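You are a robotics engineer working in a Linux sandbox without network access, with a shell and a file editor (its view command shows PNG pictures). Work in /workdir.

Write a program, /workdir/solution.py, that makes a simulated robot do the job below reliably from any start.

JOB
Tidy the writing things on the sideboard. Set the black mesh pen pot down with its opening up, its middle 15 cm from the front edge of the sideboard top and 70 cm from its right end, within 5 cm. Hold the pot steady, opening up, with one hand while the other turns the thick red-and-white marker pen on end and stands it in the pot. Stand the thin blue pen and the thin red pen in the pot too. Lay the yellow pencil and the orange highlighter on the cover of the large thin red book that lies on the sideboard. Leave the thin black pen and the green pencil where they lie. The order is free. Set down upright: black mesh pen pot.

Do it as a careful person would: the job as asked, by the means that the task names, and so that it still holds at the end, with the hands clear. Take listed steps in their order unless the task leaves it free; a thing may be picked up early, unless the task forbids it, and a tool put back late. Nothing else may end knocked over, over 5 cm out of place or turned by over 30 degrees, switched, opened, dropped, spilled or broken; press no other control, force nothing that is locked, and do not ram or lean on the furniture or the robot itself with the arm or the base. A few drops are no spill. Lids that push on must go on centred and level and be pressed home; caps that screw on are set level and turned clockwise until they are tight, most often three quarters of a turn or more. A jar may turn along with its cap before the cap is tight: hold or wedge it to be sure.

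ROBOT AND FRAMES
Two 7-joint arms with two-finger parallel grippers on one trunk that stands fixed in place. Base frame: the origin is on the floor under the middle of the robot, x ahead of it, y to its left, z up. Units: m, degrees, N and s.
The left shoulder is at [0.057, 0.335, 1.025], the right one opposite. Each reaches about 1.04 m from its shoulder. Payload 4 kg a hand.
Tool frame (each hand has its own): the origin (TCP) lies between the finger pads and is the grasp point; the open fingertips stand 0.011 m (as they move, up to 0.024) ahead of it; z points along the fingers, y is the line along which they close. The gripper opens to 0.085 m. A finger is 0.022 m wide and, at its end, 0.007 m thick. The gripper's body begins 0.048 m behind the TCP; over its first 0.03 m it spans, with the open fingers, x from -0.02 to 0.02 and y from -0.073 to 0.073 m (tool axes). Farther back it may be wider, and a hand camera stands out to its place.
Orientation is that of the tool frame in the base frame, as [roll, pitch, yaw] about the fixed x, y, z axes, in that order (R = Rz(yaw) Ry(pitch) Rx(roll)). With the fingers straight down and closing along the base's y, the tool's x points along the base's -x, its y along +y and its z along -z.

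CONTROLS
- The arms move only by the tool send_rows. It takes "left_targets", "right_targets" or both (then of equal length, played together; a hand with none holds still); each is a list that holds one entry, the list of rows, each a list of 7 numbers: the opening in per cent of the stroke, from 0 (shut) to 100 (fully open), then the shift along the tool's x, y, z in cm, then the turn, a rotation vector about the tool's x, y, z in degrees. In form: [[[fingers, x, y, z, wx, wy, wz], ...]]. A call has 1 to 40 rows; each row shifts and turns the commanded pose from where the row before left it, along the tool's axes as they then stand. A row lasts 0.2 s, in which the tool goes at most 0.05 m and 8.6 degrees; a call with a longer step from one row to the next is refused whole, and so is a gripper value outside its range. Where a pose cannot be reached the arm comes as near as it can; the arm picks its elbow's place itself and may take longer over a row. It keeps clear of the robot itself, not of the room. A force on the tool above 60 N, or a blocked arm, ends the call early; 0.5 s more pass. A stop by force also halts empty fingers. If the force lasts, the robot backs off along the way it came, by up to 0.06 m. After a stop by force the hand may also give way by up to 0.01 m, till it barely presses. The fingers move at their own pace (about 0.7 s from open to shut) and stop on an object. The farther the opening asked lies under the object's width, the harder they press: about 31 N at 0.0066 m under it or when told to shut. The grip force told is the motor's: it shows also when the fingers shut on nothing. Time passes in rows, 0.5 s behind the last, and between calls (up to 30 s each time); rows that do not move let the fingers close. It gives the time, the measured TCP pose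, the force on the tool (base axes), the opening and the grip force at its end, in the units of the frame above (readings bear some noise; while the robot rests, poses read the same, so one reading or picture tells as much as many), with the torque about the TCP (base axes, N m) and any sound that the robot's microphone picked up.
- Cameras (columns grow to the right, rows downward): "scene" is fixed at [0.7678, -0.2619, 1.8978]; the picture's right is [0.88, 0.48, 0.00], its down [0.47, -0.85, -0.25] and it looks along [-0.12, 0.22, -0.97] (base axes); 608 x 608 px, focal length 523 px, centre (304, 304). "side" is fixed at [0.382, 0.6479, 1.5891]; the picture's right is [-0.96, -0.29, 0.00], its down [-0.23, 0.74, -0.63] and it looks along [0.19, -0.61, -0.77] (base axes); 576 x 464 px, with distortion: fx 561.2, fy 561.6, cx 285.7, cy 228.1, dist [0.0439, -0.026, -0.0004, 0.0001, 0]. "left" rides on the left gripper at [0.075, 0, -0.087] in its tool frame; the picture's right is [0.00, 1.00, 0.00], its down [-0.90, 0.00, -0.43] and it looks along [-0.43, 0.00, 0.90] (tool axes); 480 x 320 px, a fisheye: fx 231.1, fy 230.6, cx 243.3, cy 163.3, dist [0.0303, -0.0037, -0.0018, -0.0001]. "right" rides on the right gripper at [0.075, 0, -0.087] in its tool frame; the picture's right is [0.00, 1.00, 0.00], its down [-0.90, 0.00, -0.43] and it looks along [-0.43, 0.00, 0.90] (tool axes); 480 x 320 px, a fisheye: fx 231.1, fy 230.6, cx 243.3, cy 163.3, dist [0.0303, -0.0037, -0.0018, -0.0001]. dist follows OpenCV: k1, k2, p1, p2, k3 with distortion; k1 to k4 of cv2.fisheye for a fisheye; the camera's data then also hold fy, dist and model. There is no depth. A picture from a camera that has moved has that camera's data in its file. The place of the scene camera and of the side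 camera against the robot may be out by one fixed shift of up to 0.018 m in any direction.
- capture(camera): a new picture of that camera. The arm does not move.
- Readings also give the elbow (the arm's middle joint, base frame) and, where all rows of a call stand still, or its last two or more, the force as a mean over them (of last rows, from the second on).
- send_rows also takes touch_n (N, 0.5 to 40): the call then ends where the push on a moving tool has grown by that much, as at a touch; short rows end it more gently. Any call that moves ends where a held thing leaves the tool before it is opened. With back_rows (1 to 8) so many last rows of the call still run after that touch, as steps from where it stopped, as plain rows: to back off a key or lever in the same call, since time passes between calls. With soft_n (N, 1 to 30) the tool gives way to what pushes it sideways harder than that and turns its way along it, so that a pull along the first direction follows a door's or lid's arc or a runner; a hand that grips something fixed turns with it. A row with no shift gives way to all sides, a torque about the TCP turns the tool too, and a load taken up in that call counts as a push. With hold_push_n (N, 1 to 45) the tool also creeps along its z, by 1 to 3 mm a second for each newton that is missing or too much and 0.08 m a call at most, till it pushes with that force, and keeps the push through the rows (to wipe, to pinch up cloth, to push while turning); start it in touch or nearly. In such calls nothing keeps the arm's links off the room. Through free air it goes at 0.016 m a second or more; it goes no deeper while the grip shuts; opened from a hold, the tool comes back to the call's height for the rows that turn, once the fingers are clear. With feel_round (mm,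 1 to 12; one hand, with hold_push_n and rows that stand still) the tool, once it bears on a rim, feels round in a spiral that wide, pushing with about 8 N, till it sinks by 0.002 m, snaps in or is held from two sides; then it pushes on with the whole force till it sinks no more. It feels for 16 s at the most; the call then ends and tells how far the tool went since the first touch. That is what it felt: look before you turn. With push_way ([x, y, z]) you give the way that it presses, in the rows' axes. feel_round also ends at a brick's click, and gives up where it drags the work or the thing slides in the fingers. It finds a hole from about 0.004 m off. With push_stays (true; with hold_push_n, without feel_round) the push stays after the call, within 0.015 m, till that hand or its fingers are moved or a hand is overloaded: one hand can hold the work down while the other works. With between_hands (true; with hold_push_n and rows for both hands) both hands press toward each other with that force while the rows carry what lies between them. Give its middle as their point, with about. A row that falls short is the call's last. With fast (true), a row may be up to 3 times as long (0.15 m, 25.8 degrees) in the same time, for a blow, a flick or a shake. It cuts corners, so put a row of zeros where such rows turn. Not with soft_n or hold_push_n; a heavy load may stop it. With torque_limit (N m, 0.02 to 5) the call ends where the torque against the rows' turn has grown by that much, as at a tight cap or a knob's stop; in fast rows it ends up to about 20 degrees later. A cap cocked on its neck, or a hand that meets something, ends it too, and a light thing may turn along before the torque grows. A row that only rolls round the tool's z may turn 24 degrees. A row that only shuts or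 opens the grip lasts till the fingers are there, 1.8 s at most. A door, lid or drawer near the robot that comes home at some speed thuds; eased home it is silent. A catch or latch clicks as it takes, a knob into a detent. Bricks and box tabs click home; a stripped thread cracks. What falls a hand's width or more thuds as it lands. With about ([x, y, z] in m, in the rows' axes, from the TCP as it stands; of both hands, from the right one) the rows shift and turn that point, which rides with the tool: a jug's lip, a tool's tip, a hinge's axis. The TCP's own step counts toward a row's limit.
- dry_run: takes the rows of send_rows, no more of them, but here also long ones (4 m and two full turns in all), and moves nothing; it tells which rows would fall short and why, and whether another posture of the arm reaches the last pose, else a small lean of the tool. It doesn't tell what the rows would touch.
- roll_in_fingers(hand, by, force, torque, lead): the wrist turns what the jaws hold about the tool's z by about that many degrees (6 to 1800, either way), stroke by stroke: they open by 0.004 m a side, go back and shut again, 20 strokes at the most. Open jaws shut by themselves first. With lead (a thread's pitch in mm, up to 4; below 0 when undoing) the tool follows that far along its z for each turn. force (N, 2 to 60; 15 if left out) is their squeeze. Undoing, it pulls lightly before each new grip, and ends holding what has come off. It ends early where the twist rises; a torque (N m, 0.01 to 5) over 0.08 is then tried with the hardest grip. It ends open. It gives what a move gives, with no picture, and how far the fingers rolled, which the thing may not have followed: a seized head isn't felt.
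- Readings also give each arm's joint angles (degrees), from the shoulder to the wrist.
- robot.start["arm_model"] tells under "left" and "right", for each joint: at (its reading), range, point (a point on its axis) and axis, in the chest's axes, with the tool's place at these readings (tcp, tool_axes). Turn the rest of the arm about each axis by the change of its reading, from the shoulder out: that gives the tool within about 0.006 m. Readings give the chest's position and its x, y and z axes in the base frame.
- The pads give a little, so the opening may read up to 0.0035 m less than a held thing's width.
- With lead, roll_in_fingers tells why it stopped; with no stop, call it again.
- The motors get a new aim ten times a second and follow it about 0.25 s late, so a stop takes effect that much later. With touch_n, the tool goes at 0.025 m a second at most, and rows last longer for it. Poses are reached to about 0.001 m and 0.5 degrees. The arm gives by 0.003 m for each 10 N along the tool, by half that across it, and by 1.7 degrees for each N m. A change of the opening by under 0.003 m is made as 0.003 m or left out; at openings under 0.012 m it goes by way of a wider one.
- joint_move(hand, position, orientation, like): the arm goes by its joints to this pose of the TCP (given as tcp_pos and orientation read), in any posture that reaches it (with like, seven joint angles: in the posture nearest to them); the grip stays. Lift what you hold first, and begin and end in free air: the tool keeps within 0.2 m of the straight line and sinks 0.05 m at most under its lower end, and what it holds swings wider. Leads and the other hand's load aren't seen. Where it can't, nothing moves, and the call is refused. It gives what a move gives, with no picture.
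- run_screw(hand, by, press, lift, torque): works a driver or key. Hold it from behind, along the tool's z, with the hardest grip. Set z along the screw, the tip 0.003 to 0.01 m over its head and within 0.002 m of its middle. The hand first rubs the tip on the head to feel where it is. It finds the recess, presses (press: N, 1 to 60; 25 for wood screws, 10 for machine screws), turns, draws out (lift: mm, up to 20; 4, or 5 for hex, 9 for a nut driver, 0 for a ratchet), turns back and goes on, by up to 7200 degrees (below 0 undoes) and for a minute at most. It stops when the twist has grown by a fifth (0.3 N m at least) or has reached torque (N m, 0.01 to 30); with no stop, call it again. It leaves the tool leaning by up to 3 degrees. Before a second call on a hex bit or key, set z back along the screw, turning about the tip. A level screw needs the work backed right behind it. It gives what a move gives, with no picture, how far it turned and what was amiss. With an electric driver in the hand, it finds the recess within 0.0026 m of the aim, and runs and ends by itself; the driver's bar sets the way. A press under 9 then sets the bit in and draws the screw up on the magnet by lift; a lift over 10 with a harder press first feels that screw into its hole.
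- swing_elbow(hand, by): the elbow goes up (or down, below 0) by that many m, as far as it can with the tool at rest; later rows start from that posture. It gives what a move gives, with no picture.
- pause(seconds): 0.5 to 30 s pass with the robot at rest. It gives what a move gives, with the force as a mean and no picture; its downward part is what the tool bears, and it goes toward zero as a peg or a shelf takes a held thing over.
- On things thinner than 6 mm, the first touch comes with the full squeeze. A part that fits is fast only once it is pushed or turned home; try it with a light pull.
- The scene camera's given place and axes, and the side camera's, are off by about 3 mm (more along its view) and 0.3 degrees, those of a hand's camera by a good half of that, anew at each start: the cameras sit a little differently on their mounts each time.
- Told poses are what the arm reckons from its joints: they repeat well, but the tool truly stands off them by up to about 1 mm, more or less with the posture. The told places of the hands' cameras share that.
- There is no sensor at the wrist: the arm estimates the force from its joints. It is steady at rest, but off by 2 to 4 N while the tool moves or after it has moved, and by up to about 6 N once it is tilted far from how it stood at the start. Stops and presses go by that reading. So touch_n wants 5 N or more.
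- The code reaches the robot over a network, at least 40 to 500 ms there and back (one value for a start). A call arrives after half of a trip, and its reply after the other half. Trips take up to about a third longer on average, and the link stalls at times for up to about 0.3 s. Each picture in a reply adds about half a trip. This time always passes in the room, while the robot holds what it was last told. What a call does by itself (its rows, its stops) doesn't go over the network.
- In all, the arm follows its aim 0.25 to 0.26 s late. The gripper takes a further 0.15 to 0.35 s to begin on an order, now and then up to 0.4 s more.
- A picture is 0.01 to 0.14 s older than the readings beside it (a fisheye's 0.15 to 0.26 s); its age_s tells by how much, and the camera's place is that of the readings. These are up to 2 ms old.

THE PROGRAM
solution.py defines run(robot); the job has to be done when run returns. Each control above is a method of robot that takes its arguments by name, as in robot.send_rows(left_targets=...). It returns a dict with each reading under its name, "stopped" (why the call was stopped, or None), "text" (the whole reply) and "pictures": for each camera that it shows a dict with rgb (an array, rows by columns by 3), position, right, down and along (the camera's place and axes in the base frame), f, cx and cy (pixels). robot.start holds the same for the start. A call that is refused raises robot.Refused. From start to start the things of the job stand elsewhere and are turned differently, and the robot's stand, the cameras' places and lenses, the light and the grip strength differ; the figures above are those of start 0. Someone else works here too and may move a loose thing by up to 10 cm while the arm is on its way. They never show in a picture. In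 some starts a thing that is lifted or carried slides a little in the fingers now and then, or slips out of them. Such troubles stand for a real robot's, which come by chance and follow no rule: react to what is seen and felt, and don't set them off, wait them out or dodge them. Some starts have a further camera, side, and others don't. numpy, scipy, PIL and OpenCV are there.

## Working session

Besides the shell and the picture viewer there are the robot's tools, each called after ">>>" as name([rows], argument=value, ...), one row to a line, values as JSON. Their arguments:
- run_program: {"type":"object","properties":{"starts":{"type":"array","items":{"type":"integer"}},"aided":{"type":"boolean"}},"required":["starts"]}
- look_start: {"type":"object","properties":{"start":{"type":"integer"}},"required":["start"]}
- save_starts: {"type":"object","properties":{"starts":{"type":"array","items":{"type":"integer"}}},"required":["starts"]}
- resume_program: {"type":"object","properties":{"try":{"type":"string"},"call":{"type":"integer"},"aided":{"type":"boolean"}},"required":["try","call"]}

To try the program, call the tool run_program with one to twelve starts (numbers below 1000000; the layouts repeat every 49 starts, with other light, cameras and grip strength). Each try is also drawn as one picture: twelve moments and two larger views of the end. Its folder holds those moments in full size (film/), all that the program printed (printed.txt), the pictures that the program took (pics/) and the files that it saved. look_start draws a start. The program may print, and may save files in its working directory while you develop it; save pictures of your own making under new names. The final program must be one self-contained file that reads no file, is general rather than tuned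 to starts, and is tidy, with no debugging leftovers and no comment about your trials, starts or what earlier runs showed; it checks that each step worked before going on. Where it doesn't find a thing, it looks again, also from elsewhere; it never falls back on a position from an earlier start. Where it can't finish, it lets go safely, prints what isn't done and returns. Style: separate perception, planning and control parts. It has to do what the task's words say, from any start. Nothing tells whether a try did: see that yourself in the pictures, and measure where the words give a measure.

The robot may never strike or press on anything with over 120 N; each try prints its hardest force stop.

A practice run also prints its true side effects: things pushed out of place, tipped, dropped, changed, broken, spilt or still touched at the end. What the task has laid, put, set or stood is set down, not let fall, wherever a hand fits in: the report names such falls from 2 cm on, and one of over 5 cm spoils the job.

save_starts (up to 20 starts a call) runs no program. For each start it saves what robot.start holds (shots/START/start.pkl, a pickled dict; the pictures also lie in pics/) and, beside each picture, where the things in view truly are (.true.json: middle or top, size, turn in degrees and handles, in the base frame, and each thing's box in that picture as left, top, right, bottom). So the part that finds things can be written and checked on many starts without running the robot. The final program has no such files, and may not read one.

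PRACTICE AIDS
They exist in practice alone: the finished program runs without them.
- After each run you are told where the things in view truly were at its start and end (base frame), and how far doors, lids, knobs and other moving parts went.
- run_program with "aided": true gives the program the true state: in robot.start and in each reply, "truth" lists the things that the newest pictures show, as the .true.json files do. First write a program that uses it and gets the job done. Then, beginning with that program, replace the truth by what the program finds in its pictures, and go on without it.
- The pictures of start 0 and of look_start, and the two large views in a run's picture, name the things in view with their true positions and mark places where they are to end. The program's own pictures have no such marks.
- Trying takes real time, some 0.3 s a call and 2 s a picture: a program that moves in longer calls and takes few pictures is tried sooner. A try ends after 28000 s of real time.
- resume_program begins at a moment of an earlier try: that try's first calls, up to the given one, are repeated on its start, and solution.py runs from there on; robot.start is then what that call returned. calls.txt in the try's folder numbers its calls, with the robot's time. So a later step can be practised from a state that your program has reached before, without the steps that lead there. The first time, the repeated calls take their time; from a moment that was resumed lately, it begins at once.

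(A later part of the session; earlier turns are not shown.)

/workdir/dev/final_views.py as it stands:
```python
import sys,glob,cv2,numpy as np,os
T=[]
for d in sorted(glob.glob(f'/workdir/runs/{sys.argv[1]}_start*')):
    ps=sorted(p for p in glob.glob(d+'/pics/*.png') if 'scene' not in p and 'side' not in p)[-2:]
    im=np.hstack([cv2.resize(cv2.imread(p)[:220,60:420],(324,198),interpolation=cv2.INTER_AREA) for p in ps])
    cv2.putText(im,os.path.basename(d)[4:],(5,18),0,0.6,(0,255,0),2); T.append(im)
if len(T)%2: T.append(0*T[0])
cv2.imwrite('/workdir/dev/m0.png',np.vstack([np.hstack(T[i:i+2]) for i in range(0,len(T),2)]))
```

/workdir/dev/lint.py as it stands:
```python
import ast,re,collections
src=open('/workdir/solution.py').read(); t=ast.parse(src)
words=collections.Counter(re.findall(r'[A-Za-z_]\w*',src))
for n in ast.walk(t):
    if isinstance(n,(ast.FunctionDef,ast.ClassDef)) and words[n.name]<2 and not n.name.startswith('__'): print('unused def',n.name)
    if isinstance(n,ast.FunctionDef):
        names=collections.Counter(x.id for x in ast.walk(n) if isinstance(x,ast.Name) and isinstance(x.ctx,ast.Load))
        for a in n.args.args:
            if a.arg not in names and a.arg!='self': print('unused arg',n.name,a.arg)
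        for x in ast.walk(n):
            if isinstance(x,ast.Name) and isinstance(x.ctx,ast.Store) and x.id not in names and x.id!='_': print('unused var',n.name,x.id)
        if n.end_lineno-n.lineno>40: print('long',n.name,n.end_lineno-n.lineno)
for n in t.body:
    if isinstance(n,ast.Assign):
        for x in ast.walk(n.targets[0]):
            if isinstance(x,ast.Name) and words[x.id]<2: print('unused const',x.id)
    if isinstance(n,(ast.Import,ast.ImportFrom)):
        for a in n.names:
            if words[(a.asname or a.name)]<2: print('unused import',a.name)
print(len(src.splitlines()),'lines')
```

>>> run_program(starts=[1036,1037,1038,1039,1040,1041,1042,1043,1044,1045,1046,1047])

```text
start 1036: the program ran to its end; ended at 433 s after 196 calls; force stops 0; side effects: none; picture: runs/023_start1036/film.png
truly, at the start (base frame, m): pen pot middle [0.777, 0.161, 0.849], turned 3.0 degrees; sideboard top top [0.738, 0.02, 0.8], turned -90.0 degrees; marker pen middle [0.639, -0.09, 0.809], turned 0.0 degrees; pen middle [0.629, 0.318, 0.805], turned -39.0 degrees; pen middle [0.646, 0.196, 0.805], turned -31.0 degrees; pencil middle [0.563, -0.288, 0.804], turned -102.0 degrees; paperback middle [0.73, -0.4, 0.817], turned -63.0 degrees; highlighter middle [0.858, 0.079, 0.808], turned 95.0 degrees
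truly, at the end (base frame, m): pen pot middle [0.679, 0.022, 0.849], turned -16.0 degrees; sideboard top top [0.738, 0.02, 0.8], turned -90.0 degrees; marker pen middle [0.691, 0.033, 0.87], turned -122.0 degrees; pen middle [0.683, 0.017, 0.863], turned -20.0 degrees; pen middle [0.681, 0.006, 0.864], turned 167.0 degrees; pencil middle [0.7, -0.398, 0.826], turned -101.0 degrees; paperback middle [0.73, -0.4, 0.817], turned -67.0 degrees; highlighter middle [0.762, -0.352, 0.83], turned 66.0 degrees
truly, parts that move: top sideboard drawer slides from 0 (shut) to 308 (open) mm: 0 at the start, 0 to 0 on the way, 0 at the end; right sideboard door turns from 0 (shut) to 108 (open) degrees: 0 at the start, 0 to 0 on the way, 0 at the end
Setback: stopped in row 27 (left hand): the held thing left the tool; the commanded pose is now the measured one
The writing things are tidied.

start 1037: the program ran to its end; ended at 414 s after 203 calls; force stops 0; side effects: none; picture: runs/023_start1037/film.png
truly, at the start (base frame, m): pen pot middle [0.702, 0.18, 0.849], turned -90.0 degrees; sideboard top top [0.688, 0.07, 0.8], turned -90.0 degrees; marker pen middle [0.562, -0.04, 0.809], turned 0.0 degrees; pen middle [0.552, 0.35, 0.805], turned 0.0 degrees; pen middle [0.582, 0.247, 0.805], turned -7.0 degrees; pencil middle [0.556, -0.098, 0.804], turned 176.0 degrees; paperback middle [0.68, -0.35, 0.817], turned -63.0 degrees; highlighter middle [0.532, 0.048, 0.808], turned -104.0 degrees
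truly, at the end (base frame, m): pen pot middle [0.626, 0.069, 0.849], turned -107.0 degrees; sideboard top top [0.688, 0.07, 0.8], turned -90.0 degrees; marker pen middle [0.639, 0.079, 0.869], turned -122.0 degrees; pen middle [0.627, 0.055, 0.864], turned -26.0 degrees; pen middle [0.627, 0.067, 0.866], turned -43.0 degrees; pencil middle [0.683, -0.313, 0.826], turned 146.0 degrees; paperback middle [0.68, -0.35, 0.817], turned -60.0 degrees; highlighter middle [0.652, -0.393, 0.83], turned -105.0 degrees; paperback middle [0.68, -0.35, 0.806], turned 38.0 degrees
truly, parts that move: top sideboard drawer slides from 0 (shut) to 308 (open) mm: 0 at the start, 0 to 0 on the way, 0 at the end; middle sideboard drawer slides from 0 (shut) to 308 (open) mm: 0 at the start, 0 to 0 on the way, 0 at the end
Setback: stopped in row 5 (left hand): the held thing left the tool; the commanded pose is now the measured one
Setback: stopped in row 4 (left hand): the held thing left the tool; the commanded pose is now the measured one
The writing things are tidied.

start 1038: the program ran to its end; ended at 338 s after 177 calls; force stops 0; side effects: none; picture: runs/023_start1038/film.png
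truly, at the start (base frame, m): pen pot middle [0.772, 0.202, 0.849], turned -141.0 degrees; sideboard top top [0.738, 0.07, 0.8], turned -90.0 degrees; marker pen middle [0.63, -0.04, 0.809], turned 0.0 degrees; pen middle [0.615, 0.367, 0.805], turned -153.0 degrees; pen middle [0.65, 0.28, 0.805], turned 0.0 degrees; pencil middle [0.65, -0.12, 0.804], turned 0.0 degrees; paperback middle [0.73, -0.35, 0.817], turned -63.0 degrees; highlighter middle [0.598, -0.154, 0.808], turned -9.0 degrees
truly, at the end (base frame, m): pen pot middle [0.678, 0.068, 0.849], turned -143.0 degrees; sideboard top top [0.738, 0.07, 0.8], turned -90.0 degrees; marker pen middle [0.692, 0.076, 0.87], turned -131.0 degrees; pen middle [0.679, 0.062, 0.863], turned 148.0 degrees; pen middle [0.682, 0.085, 0.873], turned 163.0 degrees; pencil middle [0.724, -0.329, 0.826], turned -45.0 degrees; paperback middle [0.73, -0.35, 0.817], turned -63.0 degrees; highlighter middle [0.735, -0.411, 0.83], turned -9.0 degrees
truly, parts that move: top sideboard drawer slides from 0 (shut) to 308 (open) mm: 0 at the start, 0 to 0 on the way, 0 at the end
The writing things are tidied.

start 1039: the program ran to its end; ended at 476 s after 202 calls; force stops 0; side effects: none; picture: runs/023_start1039/film.png
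truly, at the start (base frame, m): pen pot middle [0.76, 0.19, 0.849], turned -22.0 degrees; sideboard top top [0.738, 0.07, 0.8], turned -90.0 degrees; marker pen middle [0.607, -0.04, 0.809], turned -5.0 degrees; pen middle [0.626, 0.401, 0.805], turned 110.0 degrees; pen middle [0.65, 0.28, 0.805], turned 0.0 degrees; pencil middle [0.767, -0.15, 0.804], turned -165.0 degrees; paperback middle [0.73, -0.35, 0.817], turned -63.0 degrees; highlighter middle [0.815, 0.056, 0.808], turned -90.0 degrees
truly, at the end (base frame, m): pen pot middle [0.684, 0.068, 0.849], turned -18.0 degrees; sideboard top top [0.738, 0.07, 0.8], turned -90.0 degrees; marker pen middle [0.697, 0.078, 0.869], turned -129.0 degrees; pen middle [0.688, 0.063, 0.862], turned 160.0 degrees; pen middle [0.689, 0.095, 0.873], turned -160.0 degrees; pencil middle [0.734, -0.33, 0.826], turned -135.0 degrees; paperback middle [0.73, -0.35, 0.817], turned -67.0 degrees; highlighter middle [0.766, -0.366, 0.83], turned -120.0 degrees
truly, parts that move: top sideboard drawer slides from 0 (shut) to 308 (open) mm: 0 at the start, 0 to 0 on the way, 0 at the end; middle sideboard drawer slides from 0 (shut) to 308 (open) mm: 0 at the start, 0 to 0 on the way, 0 at the end
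Setback: the right hand has no way to go on
The writing things are tidied.

start 1040: the program ran to its end; ended at 326 s after 174 calls; force stops 0; side effects: none; picture: runs/023_start1040/film.png
truly, at the start (base frame, m): pen pot middle [0.73, 0.169, 0.849], turned -176.0 degrees; sideboard top top [0.688, 0.02, 0.8], turned -90.0 degrees; marker pen middle [0.58, -0.09, 0.809], turned 0.0 degrees; pen middle [0.57, 0.3, 0.805], turned 0.0 degrees; pen middle [0.59, 0.232, 0.805], turned -140.0 degrees; pencil middle [0.6, -0.17, 0.804], turned 0.0 degrees; paperback middle [0.68, -0.4, 0.817], turned -63.0 degrees; highlighter middle [0.853, -0.247, 0.808], turned 88.0 degrees; paperback middle [0.68, -0.4, 0.806], turned 76.0 degrees
truly, at the end (base frame, m): pen pot middle [0.629, 0.014, 0.849], turned 154.0 degrees; sideboard top top [0.688, 0.02, 0.8], turned -90.0 degrees; marker pen middle [0.638, 0.021, 0.867], turned -144.0 degrees; pen middle [0.631, 0.035, 0.87], turned 23.0 degrees; pen middle [0.63, 0.0, 0.863], turned 162.0 degrees; pencil middle [0.673, -0.377, 0.826], turned -45.0 degrees; paperback middle [0.68, -0.4, 0.817], turned -59.0 degrees; highlighter middle [0.648, -0.41, 0.83], turned 117.0 degrees
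truly, parts that move: top sideboard drawer slides from 0 (shut) to 308 (open) mm: 0 at the start, 0 to 0 on the way, 0 at the end
Setback: stopped in row 21 (right hand): the held thing left the tool; the commanded pose is now the measured one
The writing things are tidied.

start 1041: the program ran to its end; ended at 314 s after 173 calls; force stops 0; side effects: none; picture: runs/023_start1041/film.png
truly, at the start (base frame, m): pen pot middle [0.705, 0.234, 0.849], turned 83.0 degrees; sideboard top top [0.638, 0.07, 0.8], turned -90.0 degrees; marker pen middle [0.547, -0.04, 0.809], turned 0.0 degrees; pen middle [0.537, 0.35, 0.805], turned 0.0 degrees; pen middle [0.551, 0.251, 0.805], turned -90.0 degrees; pencil middle [0.69, -0.154, 0.804], turned -177.0 degrees; paperback middle [0.63, -0.35, 0.817], turned -63.0 degrees; highlighter middle [0.592, -0.102, 0.808], turned -18.0 degrees; paperback middle [0.63, -0.35, 0.806], turned 76.0 degrees
truly, at the end (base frame, m): pen pot middle [0.583, 0.076, 0.849], turned 69.0 degrees; sideboard top top [0.638, 0.07, 0.8], turned -90.0 degrees; marker pen middle [0.596, 0.083, 0.869], turned -129.0 degrees; pen middle [0.587, 0.066, 0.864], turned -6.0 degrees; pen middle [0.584, 0.101, 0.871], turned -148.0 degrees; pencil middle [0.634, -0.33, 0.826], turned 138.0 degrees; paperback middle [0.63, -0.35, 0.817], turned -63.0 degrees; highlighter middle [0.634, -0.386, 0.83], turned -18.0 degrees; paperback middle [0.63, -0.35, 0.806], turned 105.0 degrees
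truly, parts that move: top sideboard drawer slides from 0 (shut) to 308 (open) mm: 0 at the start, 0 to 0 on the way, 0 at the end
The writing things are tidied.

start 1042: the program ran to its end; ended at 404 s after 179 calls; force stops 0; side effects: none; picture: runs/023_start1042/film.png
truly, at the start (base frame, m): pen pot middle [0.703, 0.18, 0.849], turned -90.0 degrees; sideboard top top [0.688, 0.07, 0.8], turned -90.0 degrees; marker pen middle [0.564, -0.032, 0.809], turned 148.0 degrees; pen middle [0.553, 0.35, 0.805], turned 0.0 degrees; pen middle [0.583, 0.28, 0.805], turned 0.0 degrees; pencil middle [0.698, -0.094, 0.804], turned 108.0 degrees; paperback middle [0.68, -0.35, 0.817], turned -63.0 degrees; highlighter middle [0.802, 0.135, 0.808], turned 61.0 degrees
truly, at the end (base frame, m): pen pot middle [0.628, 0.069, 0.849], turned -90.0 degrees; sideboard top top [0.688, 0.07, 0.8], turned -90.0 degrees; marker pen middle [0.642, 0.077, 0.87], turned -132.0 degrees; pen middle [0.625, 0.061, 0.863], turned -70.0 degrees; pen middle [0.614, 0.082, 0.867], turned 62.0 degrees; pencil middle [0.712, -0.35, 0.826], turned 107.0 degrees; paperback middle [0.68, -0.35, 0.817], turned -61.0 degrees; highlighter middle [0.65, -0.347, 0.83], turned 76.0 degrees; paperback middle [0.68, -0.35, 0.806], turned -1.0 degrees
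truly, parts that move: top sideboard drawer slides from 0 (shut) to 308 (open) mm: 0 at the start, 0 to 0 on the way, 0 at the end; right sideboard door turns from 0 (shut) to 108 (open) degrees: 0 at the start, 0 to 0 on the way, 0 at the end
The writing things are tidied.

start 1043: the program ran to its end; ended at 366 s after 175 calls; force stops 0; side effects: none; picture: runs/023_start1043/film.png
truly, at the start (base frame, m): pen pot middle [0.657, 0.248, 0.849], turned -143.0 degrees; sideboard top top [0.638, 0.12, 0.8], turned -90.0 degrees; marker pen middle [0.53, 0.026, 0.809], turned 0.0 degrees; pen middle [0.52, 0.416, 0.805], turned 0.0 degrees; pen middle [0.548, 0.318, 0.805], turned 62.0 degrees; pencil middle [0.649, -0.017, 0.804], turned -1.0 degrees; paperback middle [0.63, -0.3, 0.817], turned -63.0 degrees; highlighter middle [0.7, 0.053, 0.808], turned -43.0 degrees; paperback middle [0.63, -0.3, 0.806], turned 76.0 degrees
truly, at the end (base frame, m): pen pot middle [0.58, 0.119, 0.849], turned -157.0 degrees; sideboard top top [0.638, 0.12, 0.8], turned -90.0 degrees; marker pen middle [0.591, 0.131, 0.869], turned -110.0 degrees; pen middle [0.579, 0.112, 0.863], turned -59.0 degrees; pen middle [0.578, 0.092, 0.872], turned -36.0 degrees; pencil middle [0.623, -0.264, 0.826], turned 44.0 degrees; paperback middle [0.63, -0.3, 0.817], turned -66.0 degrees; highlighter middle [0.664, -0.338, 0.83], turned -57.0 degrees; paperback middle [0.63, -0.3, 0.806], turned 153.0 degrees
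truly, parts that move: top sideboard drawer slides from 0 (shut) to 308 (open) mm: 0 at the start, 0 to 0 on the way, 0 at the end; left sideboard door turns from 0 (shut) to 108 (open) degrees: 0 at the start, 0 to 0 on the way, 0 at the end
The writing things are tidied.

start 1044: the program ran to its end; ended at 316 s after 169 calls; force stops 0; side effects: none; picture: runs/023_start1044/film.png
truly, at the start (base frame, m): pen pot middle [0.739, 0.265, 0.849], turned 104.0 degrees; sideboard top top [0.688, 0.07, 0.8], turned -90.0 degrees; marker pen middle [0.592, -0.04, 0.809], turned 0.0 degrees; pen middle [0.582, 0.35, 0.805], turned 0.0 degrees; pen middle [0.605, 0.289, 0.805], turned -178.0 degrees; pencil middle [0.618, -0.093, 0.804], turned 4.0 degrees; paperback middle [0.68, -0.35, 0.817], turned -63.0 degrees; highlighter middle [0.788, -0.106, 0.808], turned -49.0 degrees
truly, at the end (base frame, m): pen pot middle [0.63, 0.069, 0.849], turned 75.0 degrees; sideboard top top [0.688, 0.07, 0.8], turned -90.0 degrees; marker pen middle [0.641, 0.081, 0.869], turned -121.0 degrees; pen middle [0.636, 0.06, 0.864], turned 0.0 degrees; pen middle [0.631, 0.07, 0.866], turned 152.0 degrees; pencil middle [0.675, -0.325, 0.826], turned -41.0 degrees; paperback middle [0.68, -0.35, 0.817], turned -61.0 degrees; highlighter middle [0.665, -0.37, 0.83], turned -48.0 degrees; paperback middle [0.68, -0.35, 0.806], turned 29.0 degrees
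truly, parts that move: top sideboard drawer slides from 0 (shut) to 308 (open) mm: 0 at the start, 0 to 0 on the way, 0 at the end
The writing things are tidied.

start 1045: the program ran to its end; ended at 375 s after 197 calls; force stops 0; side effects: none; picture: runs/023_start1045/film.png
truly, at the start (base frame, m): pen pot middle [0.72, 0.18, 0.849], turned -90.0 degrees; sideboard top top [0.688, 0.07, 0.8], turned -90.0 degrees; marker pen middle [0.58, -0.04, 0.809], turned 0.0 degrees; pen middle [0.57, 0.35, 0.805], turned 0.0 degrees; pen middle [0.609, 0.257, 0.805], turned -74.0 degrees; pencil middle [0.807, -0.09, 0.804], turned -84.0 degrees; paperback middle [0.68, -0.35, 0.817], turned -63.0 degrees; highlighter middle [0.575, -0.138, 0.808], turned 157.0 degrees; paperback middle [0.68, -0.35, 0.806], turned 76.0 degrees
truly, at the end (base frame, m): pen pot middle [0.628, 0.063, 0.849], turned -121.0 degrees; sideboard top top [0.688, 0.07, 0.8], turned -90.0 degrees; marker pen middle [0.64, 0.066, 0.868], turned -144.0 degrees; pen middle [0.625, 0.051, 0.863], turned -45.0 degrees; pen middle [0.623, 0.063, 0.866], turned 111.0 degrees; pencil middle [0.709, -0.34, 0.826], turned -98.0 degrees; paperback middle [0.68, -0.35, 0.817], turned -61.0 degrees; highlighter middle [0.644, -0.308, 0.83], turned 127.0 degrees; paperback middle [0.68, -0.35, 0.806], turned -46.0 degrees
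truly, parts that move: top sideboard drawer slides from 0 (shut) to 308 (open) mm: 0 at the start, 0 to 0 on the way, 0 at the end
Setback: stopped in row 5 (left hand): the held thing left the tool; the commanded pose is now the measured one
The writing things are tidied.

start 1046: the program ran to its end; ended at 496 s after 228 calls; force stops 0; side effects: none; picture: runs/023_start1046/film.png
truly, at the start (base frame, m): pen pot middle [0.72, 0.238, 0.849], turned -90.0 degrees; sideboard top top [0.688, 0.12, 0.8], turned -90.0 degrees; marker pen middle [0.611, 0.005, 0.809], turned 168.0 degrees; pen middle [0.57, 0.408, 0.805], turned 0.0 degrees; pen middle [0.6, 0.338, 0.805], turned 0.0 degrees; pencil middle [0.484, -0.077, 0.804], turned -91.0 degrees; paperback middle [0.68, -0.3, 0.817], turned -63.0 degrees; highlighter middle [0.764, 0.064, 0.808], turned 7.0 degrees
truly, at the end (base frame, m): pen pot middle [0.628, 0.121, 0.849], turned -94.0 degrees; sideboard top top [0.688, 0.12, 0.8], turned -90.0 degrees; marker pen middle [0.64, 0.133, 0.87], turned 65.0 degrees; pen middle [0.634, 0.116, 0.863], turned -8.0 degrees; pen middle [0.615, 0.113, 0.864], turned -84.0 degrees; pencil middle [0.647, -0.295, 0.826], turned -89.0 degrees; paperback middle [0.68, -0.3, 0.817], turned -66.0 degrees; highlighter middle [0.706, -0.255, 0.83], turned -54.0 degrees
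truly, parts that move: top sideboard drawer slides from 0 (shut) to 308 (open) mm: 0 at the start, 0 to 0 on the way, 0 at the end; right sideboard door turns from 0 (shut) to 108 (open) degrees: 0 at the start, 0 to 0 on the way, 0 at the end; middle sideboard drawer slides from 0 (shut) to 308 (open) mm: 0 at the start, 0 to 0 on the way, 0 at the end
Setback: the right hand has no way to go on
Setback: stopped in row 14 (left hand): the held thing left the tool; the commanded pose is now the measured one
Setback: stopped in row 26 (left hand): the held thing left the tool; the commanded pose is now the measured one
The writing things are tidied.

start 1047: the program ran to its end; ended at 344 s after 168 calls; force stops 0; side effects: none; picture: runs/023_start1047/film.png
truly, at the start (base frame, m): pen pot middle [0.706, 0.202, 0.849], turned -62.0 degrees; sideboard top top [0.688, 0.07, 0.8], turned -90.0 degrees; marker pen middle [0.58, -0.026, 0.809], turned 0.0 degrees; pen middle [0.57, 0.364, 0.805], turned 0.0 degrees; pen middle [0.6, 0.294, 0.805], turned 0.0 degrees; pencil middle [0.562, -0.137, 0.804], turned 176.0 degrees; paperback middle [0.68, -0.35, 0.817], turned -63.0 degrees; highlighter middle [0.725, -0.084, 0.808], turned 31.0 degrees; paperback middle [0.68, -0.35, 0.806], turned 76.0 degrees
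truly, at the end (base frame, m): pen pot middle [0.63, 0.064, 0.849], turned -76.0 degrees; sideboard top top [0.688, 0.07, 0.8], turned -90.0 degrees; marker pen middle [0.644, 0.076, 0.87], turned -126.0 degrees; pen middle [0.635, 0.061, 0.864], turned -2.0 degrees; pen middle [0.646, 0.049, 0.87], turned 5.0 degrees; pencil middle [0.681, -0.314, 0.826], turned 145.0 degrees; paperback middle [0.68, -0.35, 0.817], turned -63.0 degrees; highlighter middle [0.685, -0.411, 0.83], turned 15.0 degrees; paperback middle [0.68, -0.35, 0.806], turned 98.0 degrees
truly, parts that move: top sideboard drawer slides from 0 (shut) to 308 (open) mm: 0 at the start, 0 to 0 on the way, 0 at the end
The writing things are tidied.
```

```bash
cd /workdir; python dev/final_views.py 022
```

```text
(no output)
```

View /workdir/dev/m0.png

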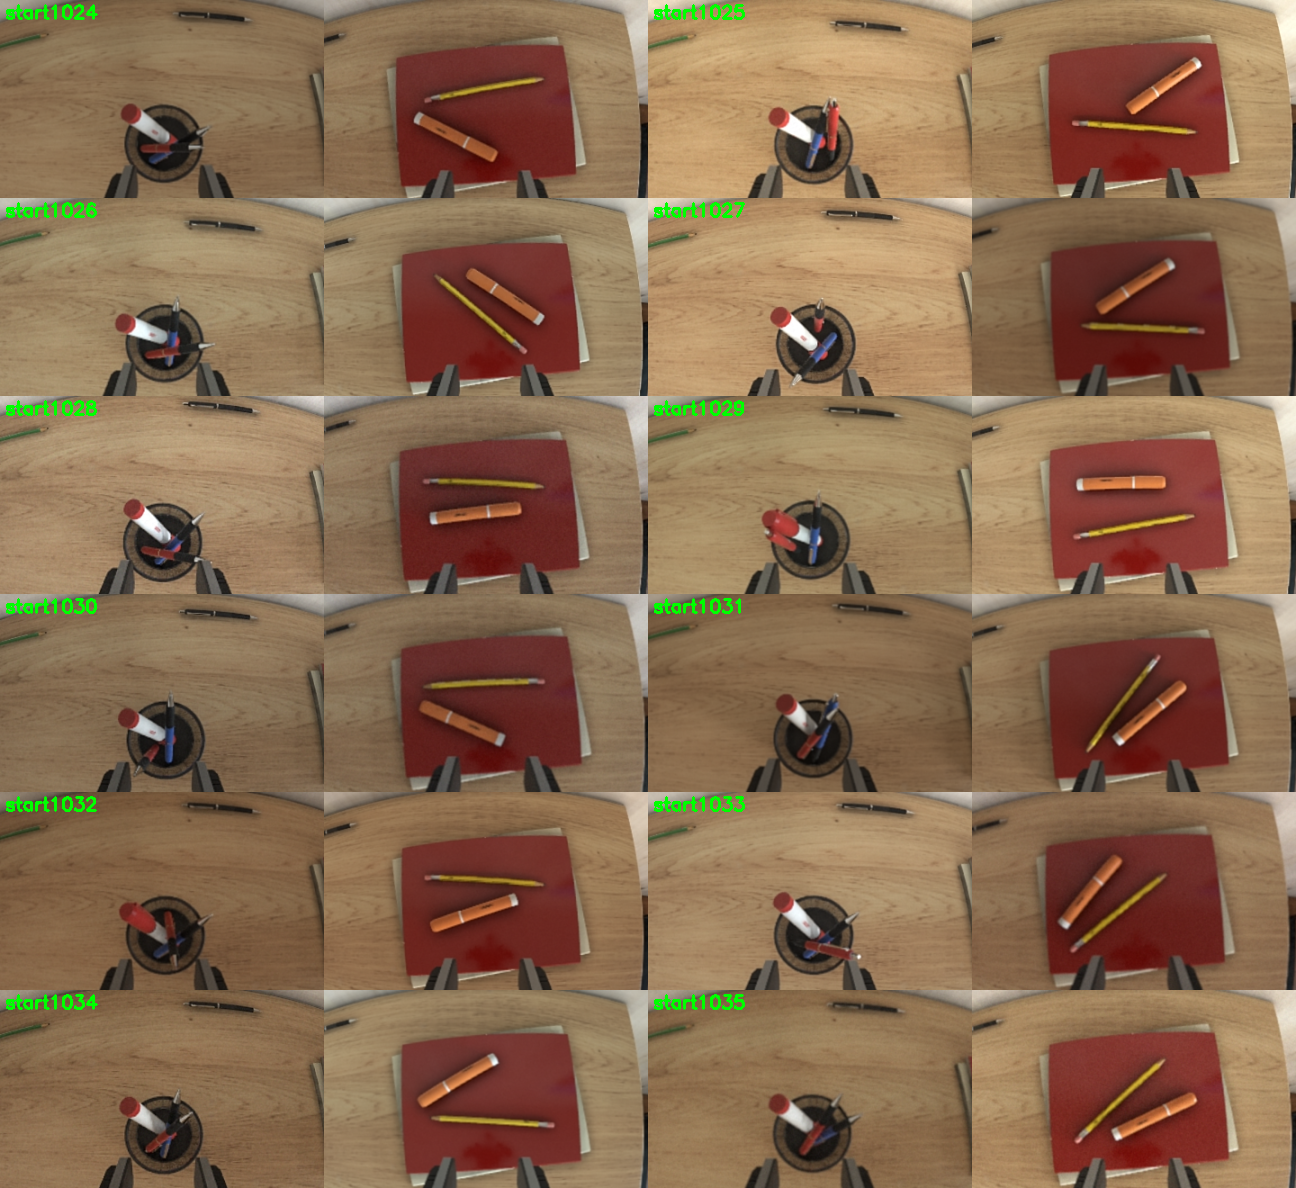

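```bash
cd /workdir; python dev/final_views.py 021; cp dev/m0.png dev/m1.png; python dev/final_views.py 023; for d in 023_start1039 023_start1040 023_start1046 023_start1036; do echo $d; ls runs/$d/pics | grep png | tr '\n' ' ' | sed 's/.png//g'; echo; done; cmp solution.py runs/023_start1047/solution.py && echo same
```

```text
023_start1039
000_left 000_right 000_scene 000_side 006_left 010_right 014_left 018_right 021_scene 022_scene 026_right 031_right 041_right 048_right 052_scene 056_right 061_right 071_right 078_right 083_scene 087_left 091_left 097_left 101_right 106_right 113_left 118_scene 121_left 126_left 129_left 133_right 138_right 147_right 150_right 156_right 159_right 165_left 168_scene 171_left 176_left 184_left 188_left 193_left 197_left 200_scene 203_left 207_left 216_left 220_left 225_left 228_left 232_scene 234_left 237_right 
023_start1040
000_left 000_right 000_scene 000_side 006_left 010_right 012_scene 013_scene 017_right 022_right 032_right 039_right 043_scene 047_right 052_right 065_scene 069_left 073_left 080_left 084_right 088_right 093_right 097_right 101_right 111_right 114_right 120_right 123_right 129_left 134_scene 137_left 142_left 151_left 154_left 160_left 163_left 166_scene 169_left 173_left 182_left 186_left 191_left 194_left 199_scene 201_left 204_right 
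023_start1046
000_left 000_right 000_scene 000_side 006_left 010_right 013_scene 014_scene 018_right 023_right 028_scene 032_right 037_right 047_right 054_right 058_scene 062_right 067_right 076_right 084_right 087_scene 091_left 095_left 102_left 110_right 114_right 124_right 127_right 133_right 136_right 142_left 147_scene 150_left 155_left 166_scene 168_right 171_right 175_left 180_left 185_left 196_scene 199_left 203_left 212_left 215_left 221_left 224_left 227_scene 230_left 234_left 243_left 246_left 251_left 255_left 259_scene 261_left 264_right 
023_start1036
000_left 000_right 000_scene 000_side 006_left 010_right 014_left 018_right 021_scene 022_scene 026_right 031_right 041_right 048_right 052_scene 057_left 062_left 070_left 078_right 082_right 092_right 096_right 102_right 105_right 111_left 116_scene 119_left 124_left 136_scene 139_right 144_right 152_right 159_right 163_scene 166_left 171_left 179_left 183_left 188_left 192_left 195_scene 198_left 203_left 211_left 215_left 220_left 223_left 227_scene 229_left 232_right 
same
```

View /workdir/dev/m0.png

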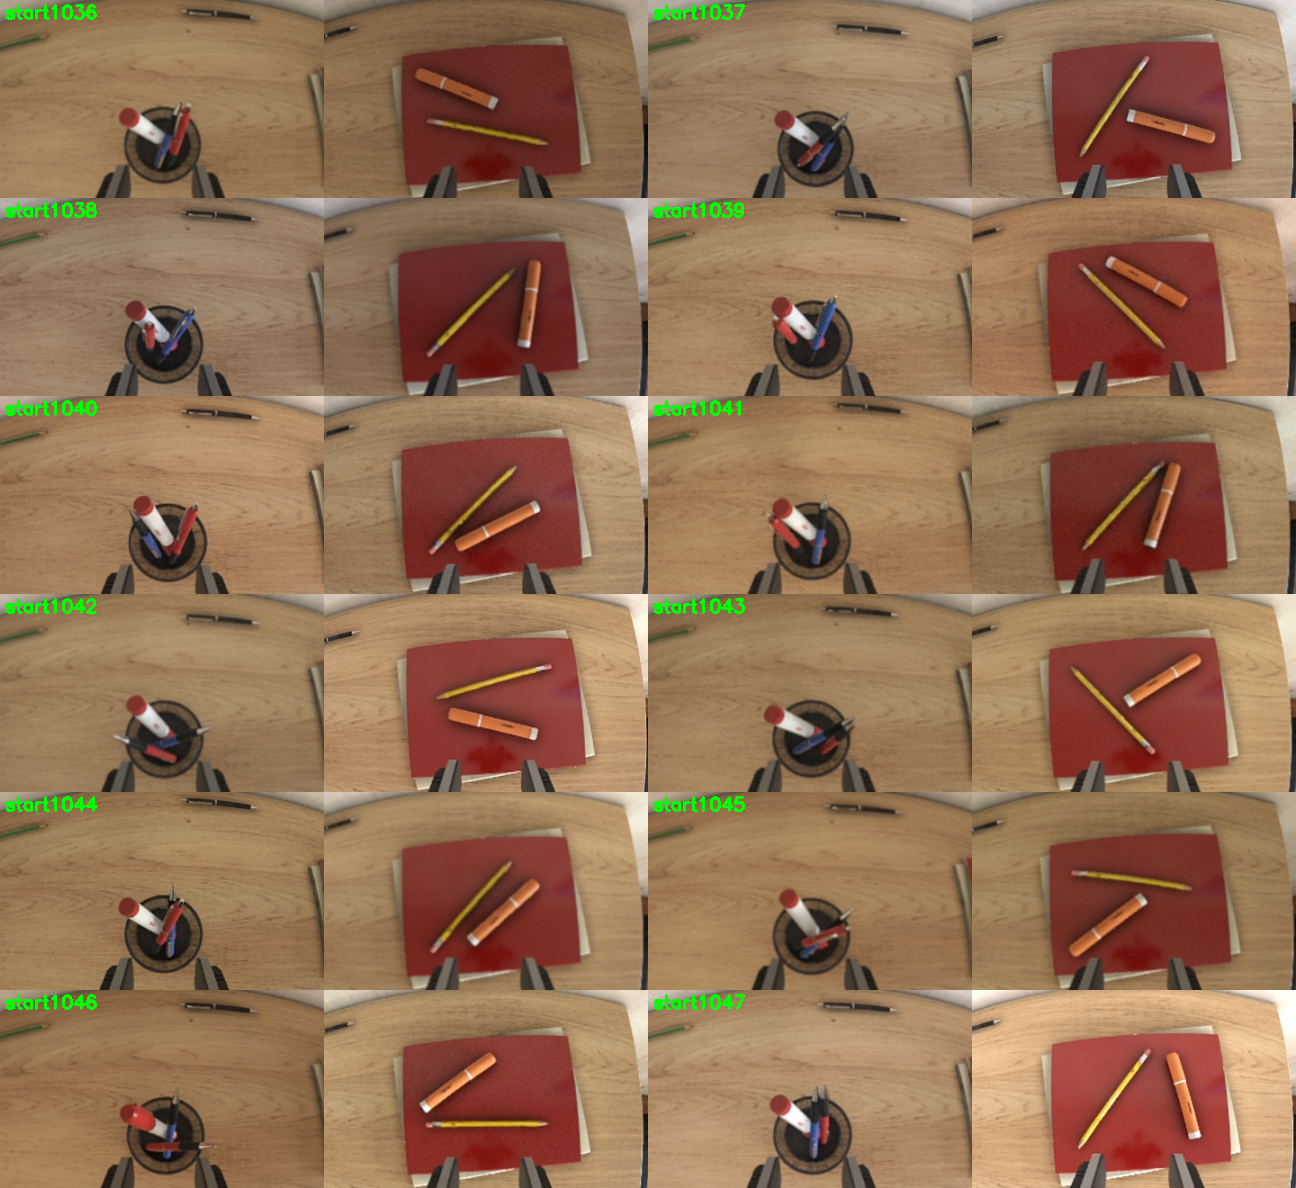

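View /workdir/dev/m1.png

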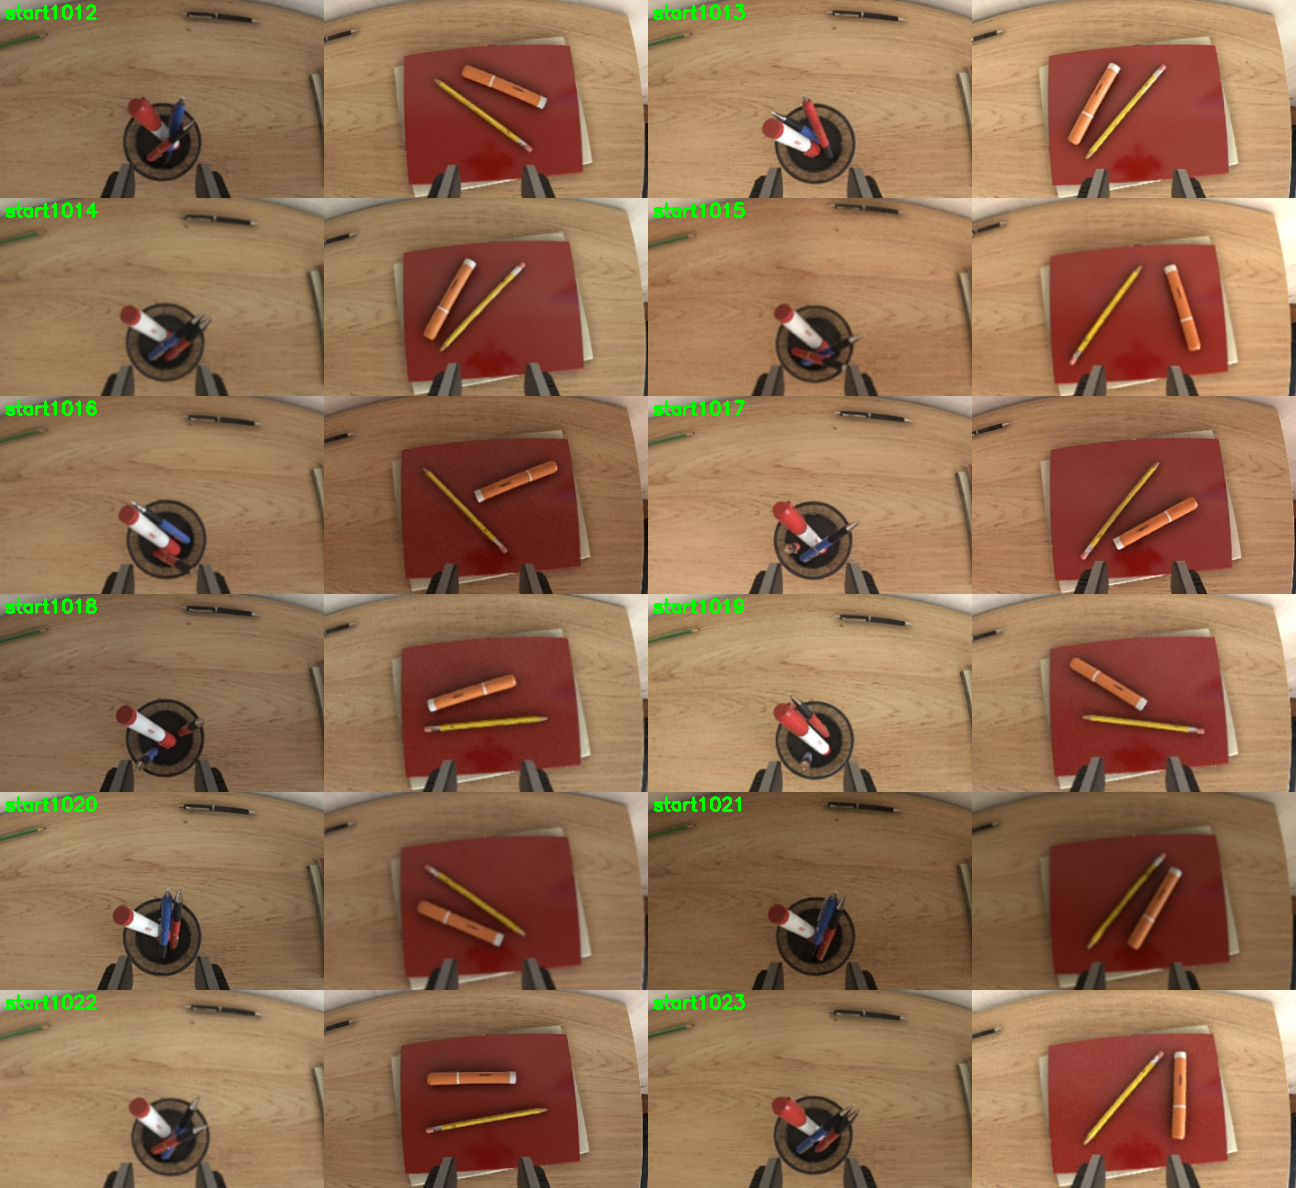

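```bash
cd /workdir; R="runs/020_* runs/021_* runs/022_* runs/023_*"
echo tries $(ls -d $R | wc -l)
echo "slips:"; for d in $R; do n=$(grep -c "left the tool\|left the fingers" $d/printed.txt); [ $n -gt 0 ] && echo -n "${d##*start}:$n "; done; echo
echo "noway:"; for d in $R; do n=$(grep -c "no way" $d/printed.txt); [ $n -gt 0 ] && echo -n "${d##*start}:$n "; done; echo
cat $(for d in $R; do echo $d/printed.txt; done) | sed 's/row [0-9]*/row N/' | sort | uniq -c
ls runs/022_start1035/pics | grep png | tr '\n' ' ' | sed 's/.png//g'; echo
ls runs/022_start1030/pics | grep png | tr '\n' ' ' | sed 's/.png//g'; echo
python - <<'E'
import cv2,numpy as np
rows=[]
for d,ns in (('023_start1039',['101_right','106_right','113_left']),('023_start1046',['018_right','023_right','032_right']),('023_start1040',['047_right','052_right','065_scene'])):
    rows.append(np.hstack([cv2.resize(cv2.imread(f'runs/{d}/pics/{n}.png'),(480,320)) for n in ns]))
cv2.imwrite('dev/m0.png',np.vstack(rows))
E
```

```text
tries 48
slips:
1000:1 1006:1 1013:1 1017:2 1030:1 1034:3 1035:2 1036:1 1037:2 1040:1 1045:1 1046:2 
noway:
1001:1 1014:1 1017:1 1035:1 1039:1 1046:1 
      8 Setback: stopped in row N (left hand): the held thing left the tool; the commanded pose is now the measured one
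      9 Setback: stopped in row N (right hand): the held thing left the tool; the commanded pose is now the measured one
      1 Setback: the marker has left the fingers
      1 Setback: the red pen is not seen in the pot
      6 Setback: the right hand has no way to go on
     48 The writing things are tidied.
000_left 000_right 000_scene 000_side 006_left 010_right 012_scene 013_scene 017_right 022_right 032_right 039_right 043_scene 047_right 052_right 057_scene 061_right 066_right 076_right 083_right 086_scene 090_left 094_left 100_left 105_right 109_right 122_left 126_scene 129_left 134_left 137_left 141_right 145_right 159_left 162_scene 165_left 170_left 173_left 176_right 181_right 190_right 193_right 198_right 202_right 207_left 210_scene 213_left 217_left 226_left 229_left 235_left 238_left 242_scene 245_left 249_left 258_left 261_left 266_left 270_left 274_scene 276_left 279_right 
000_left 000_right 000_scene 000_side 006_left 010_right 013_scene 014_scene 018_right 023_right 033_right 040_right 044_scene 048_right 053_right 063_right 070_right 074_scene 078_left 082_left 090_left 098_right 102_right 112_right 115_right 121_right 124_right 130_left 135_scene 138_left 143_left 152_left 157_scene 160_left 165_left 173_left 177_left 182_left 186_left 190_scene 193_left 197_left 206_left 209_left 212_left 218_left 221_left 226_scene 228_right 231_right 234_left 238_left 241_left 244_left 248_right 
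```

View /workdir/dev/m0.png

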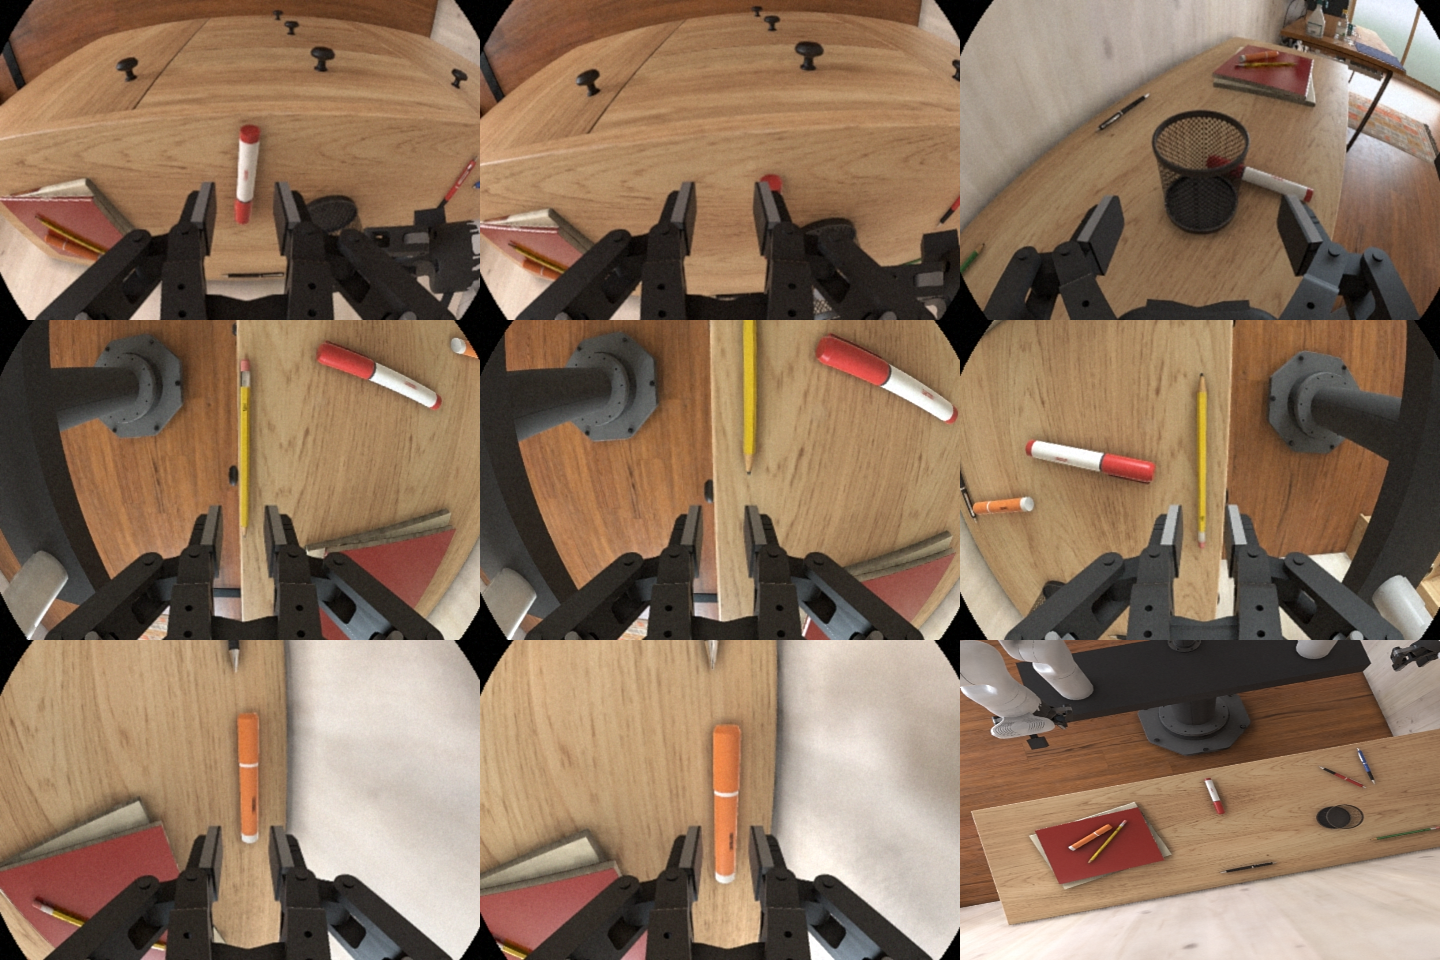

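```bash
cd /workdir; python - <<'E'
import cv2,numpy as np
rows=[]
for d,ns in (('022_start1035',['047_right','052_right']),('022_start1030',['221_left','241_left'])):
    rows.append(np.hstack([cv2.imread(f'runs/{d}/pics/{n}.png') for n in ns]))
cv2.imwrite('dev/m0.png',np.vstack(rows))
E
grep -nE "open\(|truth|pickle|imread|imwrite|np\.(load|save)" solution.py; python dev/lint.py; md5sum solution.py runs/02[0-3]_start10{00,12,24,47}/solution.py 2>/dev/null
```

```text
unused arg place_pot _
2081 lines
cefe7e662cc5fa2534ef923c81f9b50e  solution.py
cefe7e662cc5fa2534ef923c81f9b50e  runs/020_start1000/solution.py
cefe7e662cc5fa2534ef923c81f9b50e  runs/021_start1012/solution.py
cefe7e662cc5fa2534ef923c81f9b50e  runs/022_start1024/solution.py
cefe7e662cc5fa2534ef923c81f9b50e  runs/023_start1047/solution.py
```

View /workdir/dev/m0.png

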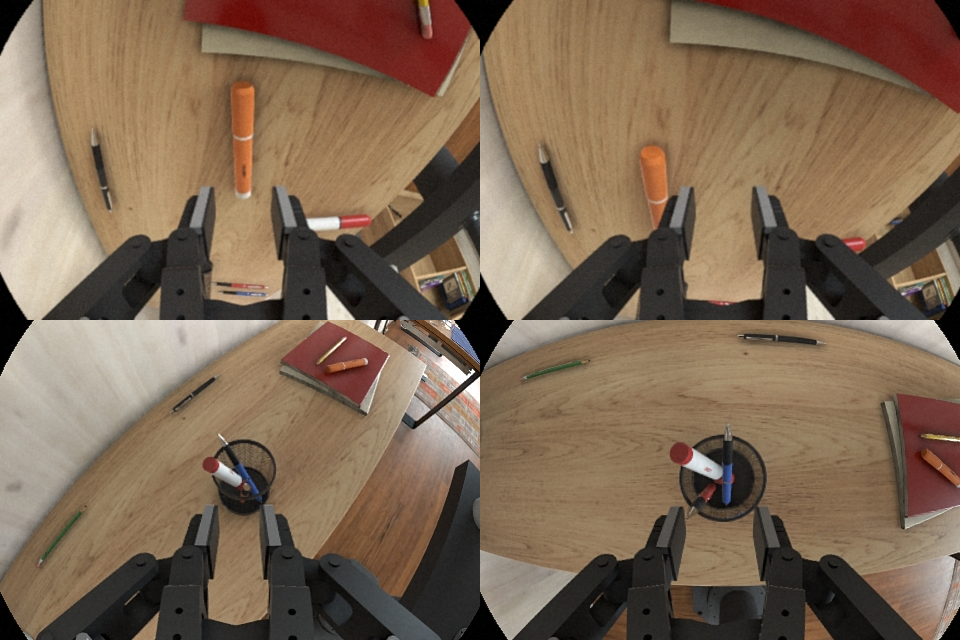

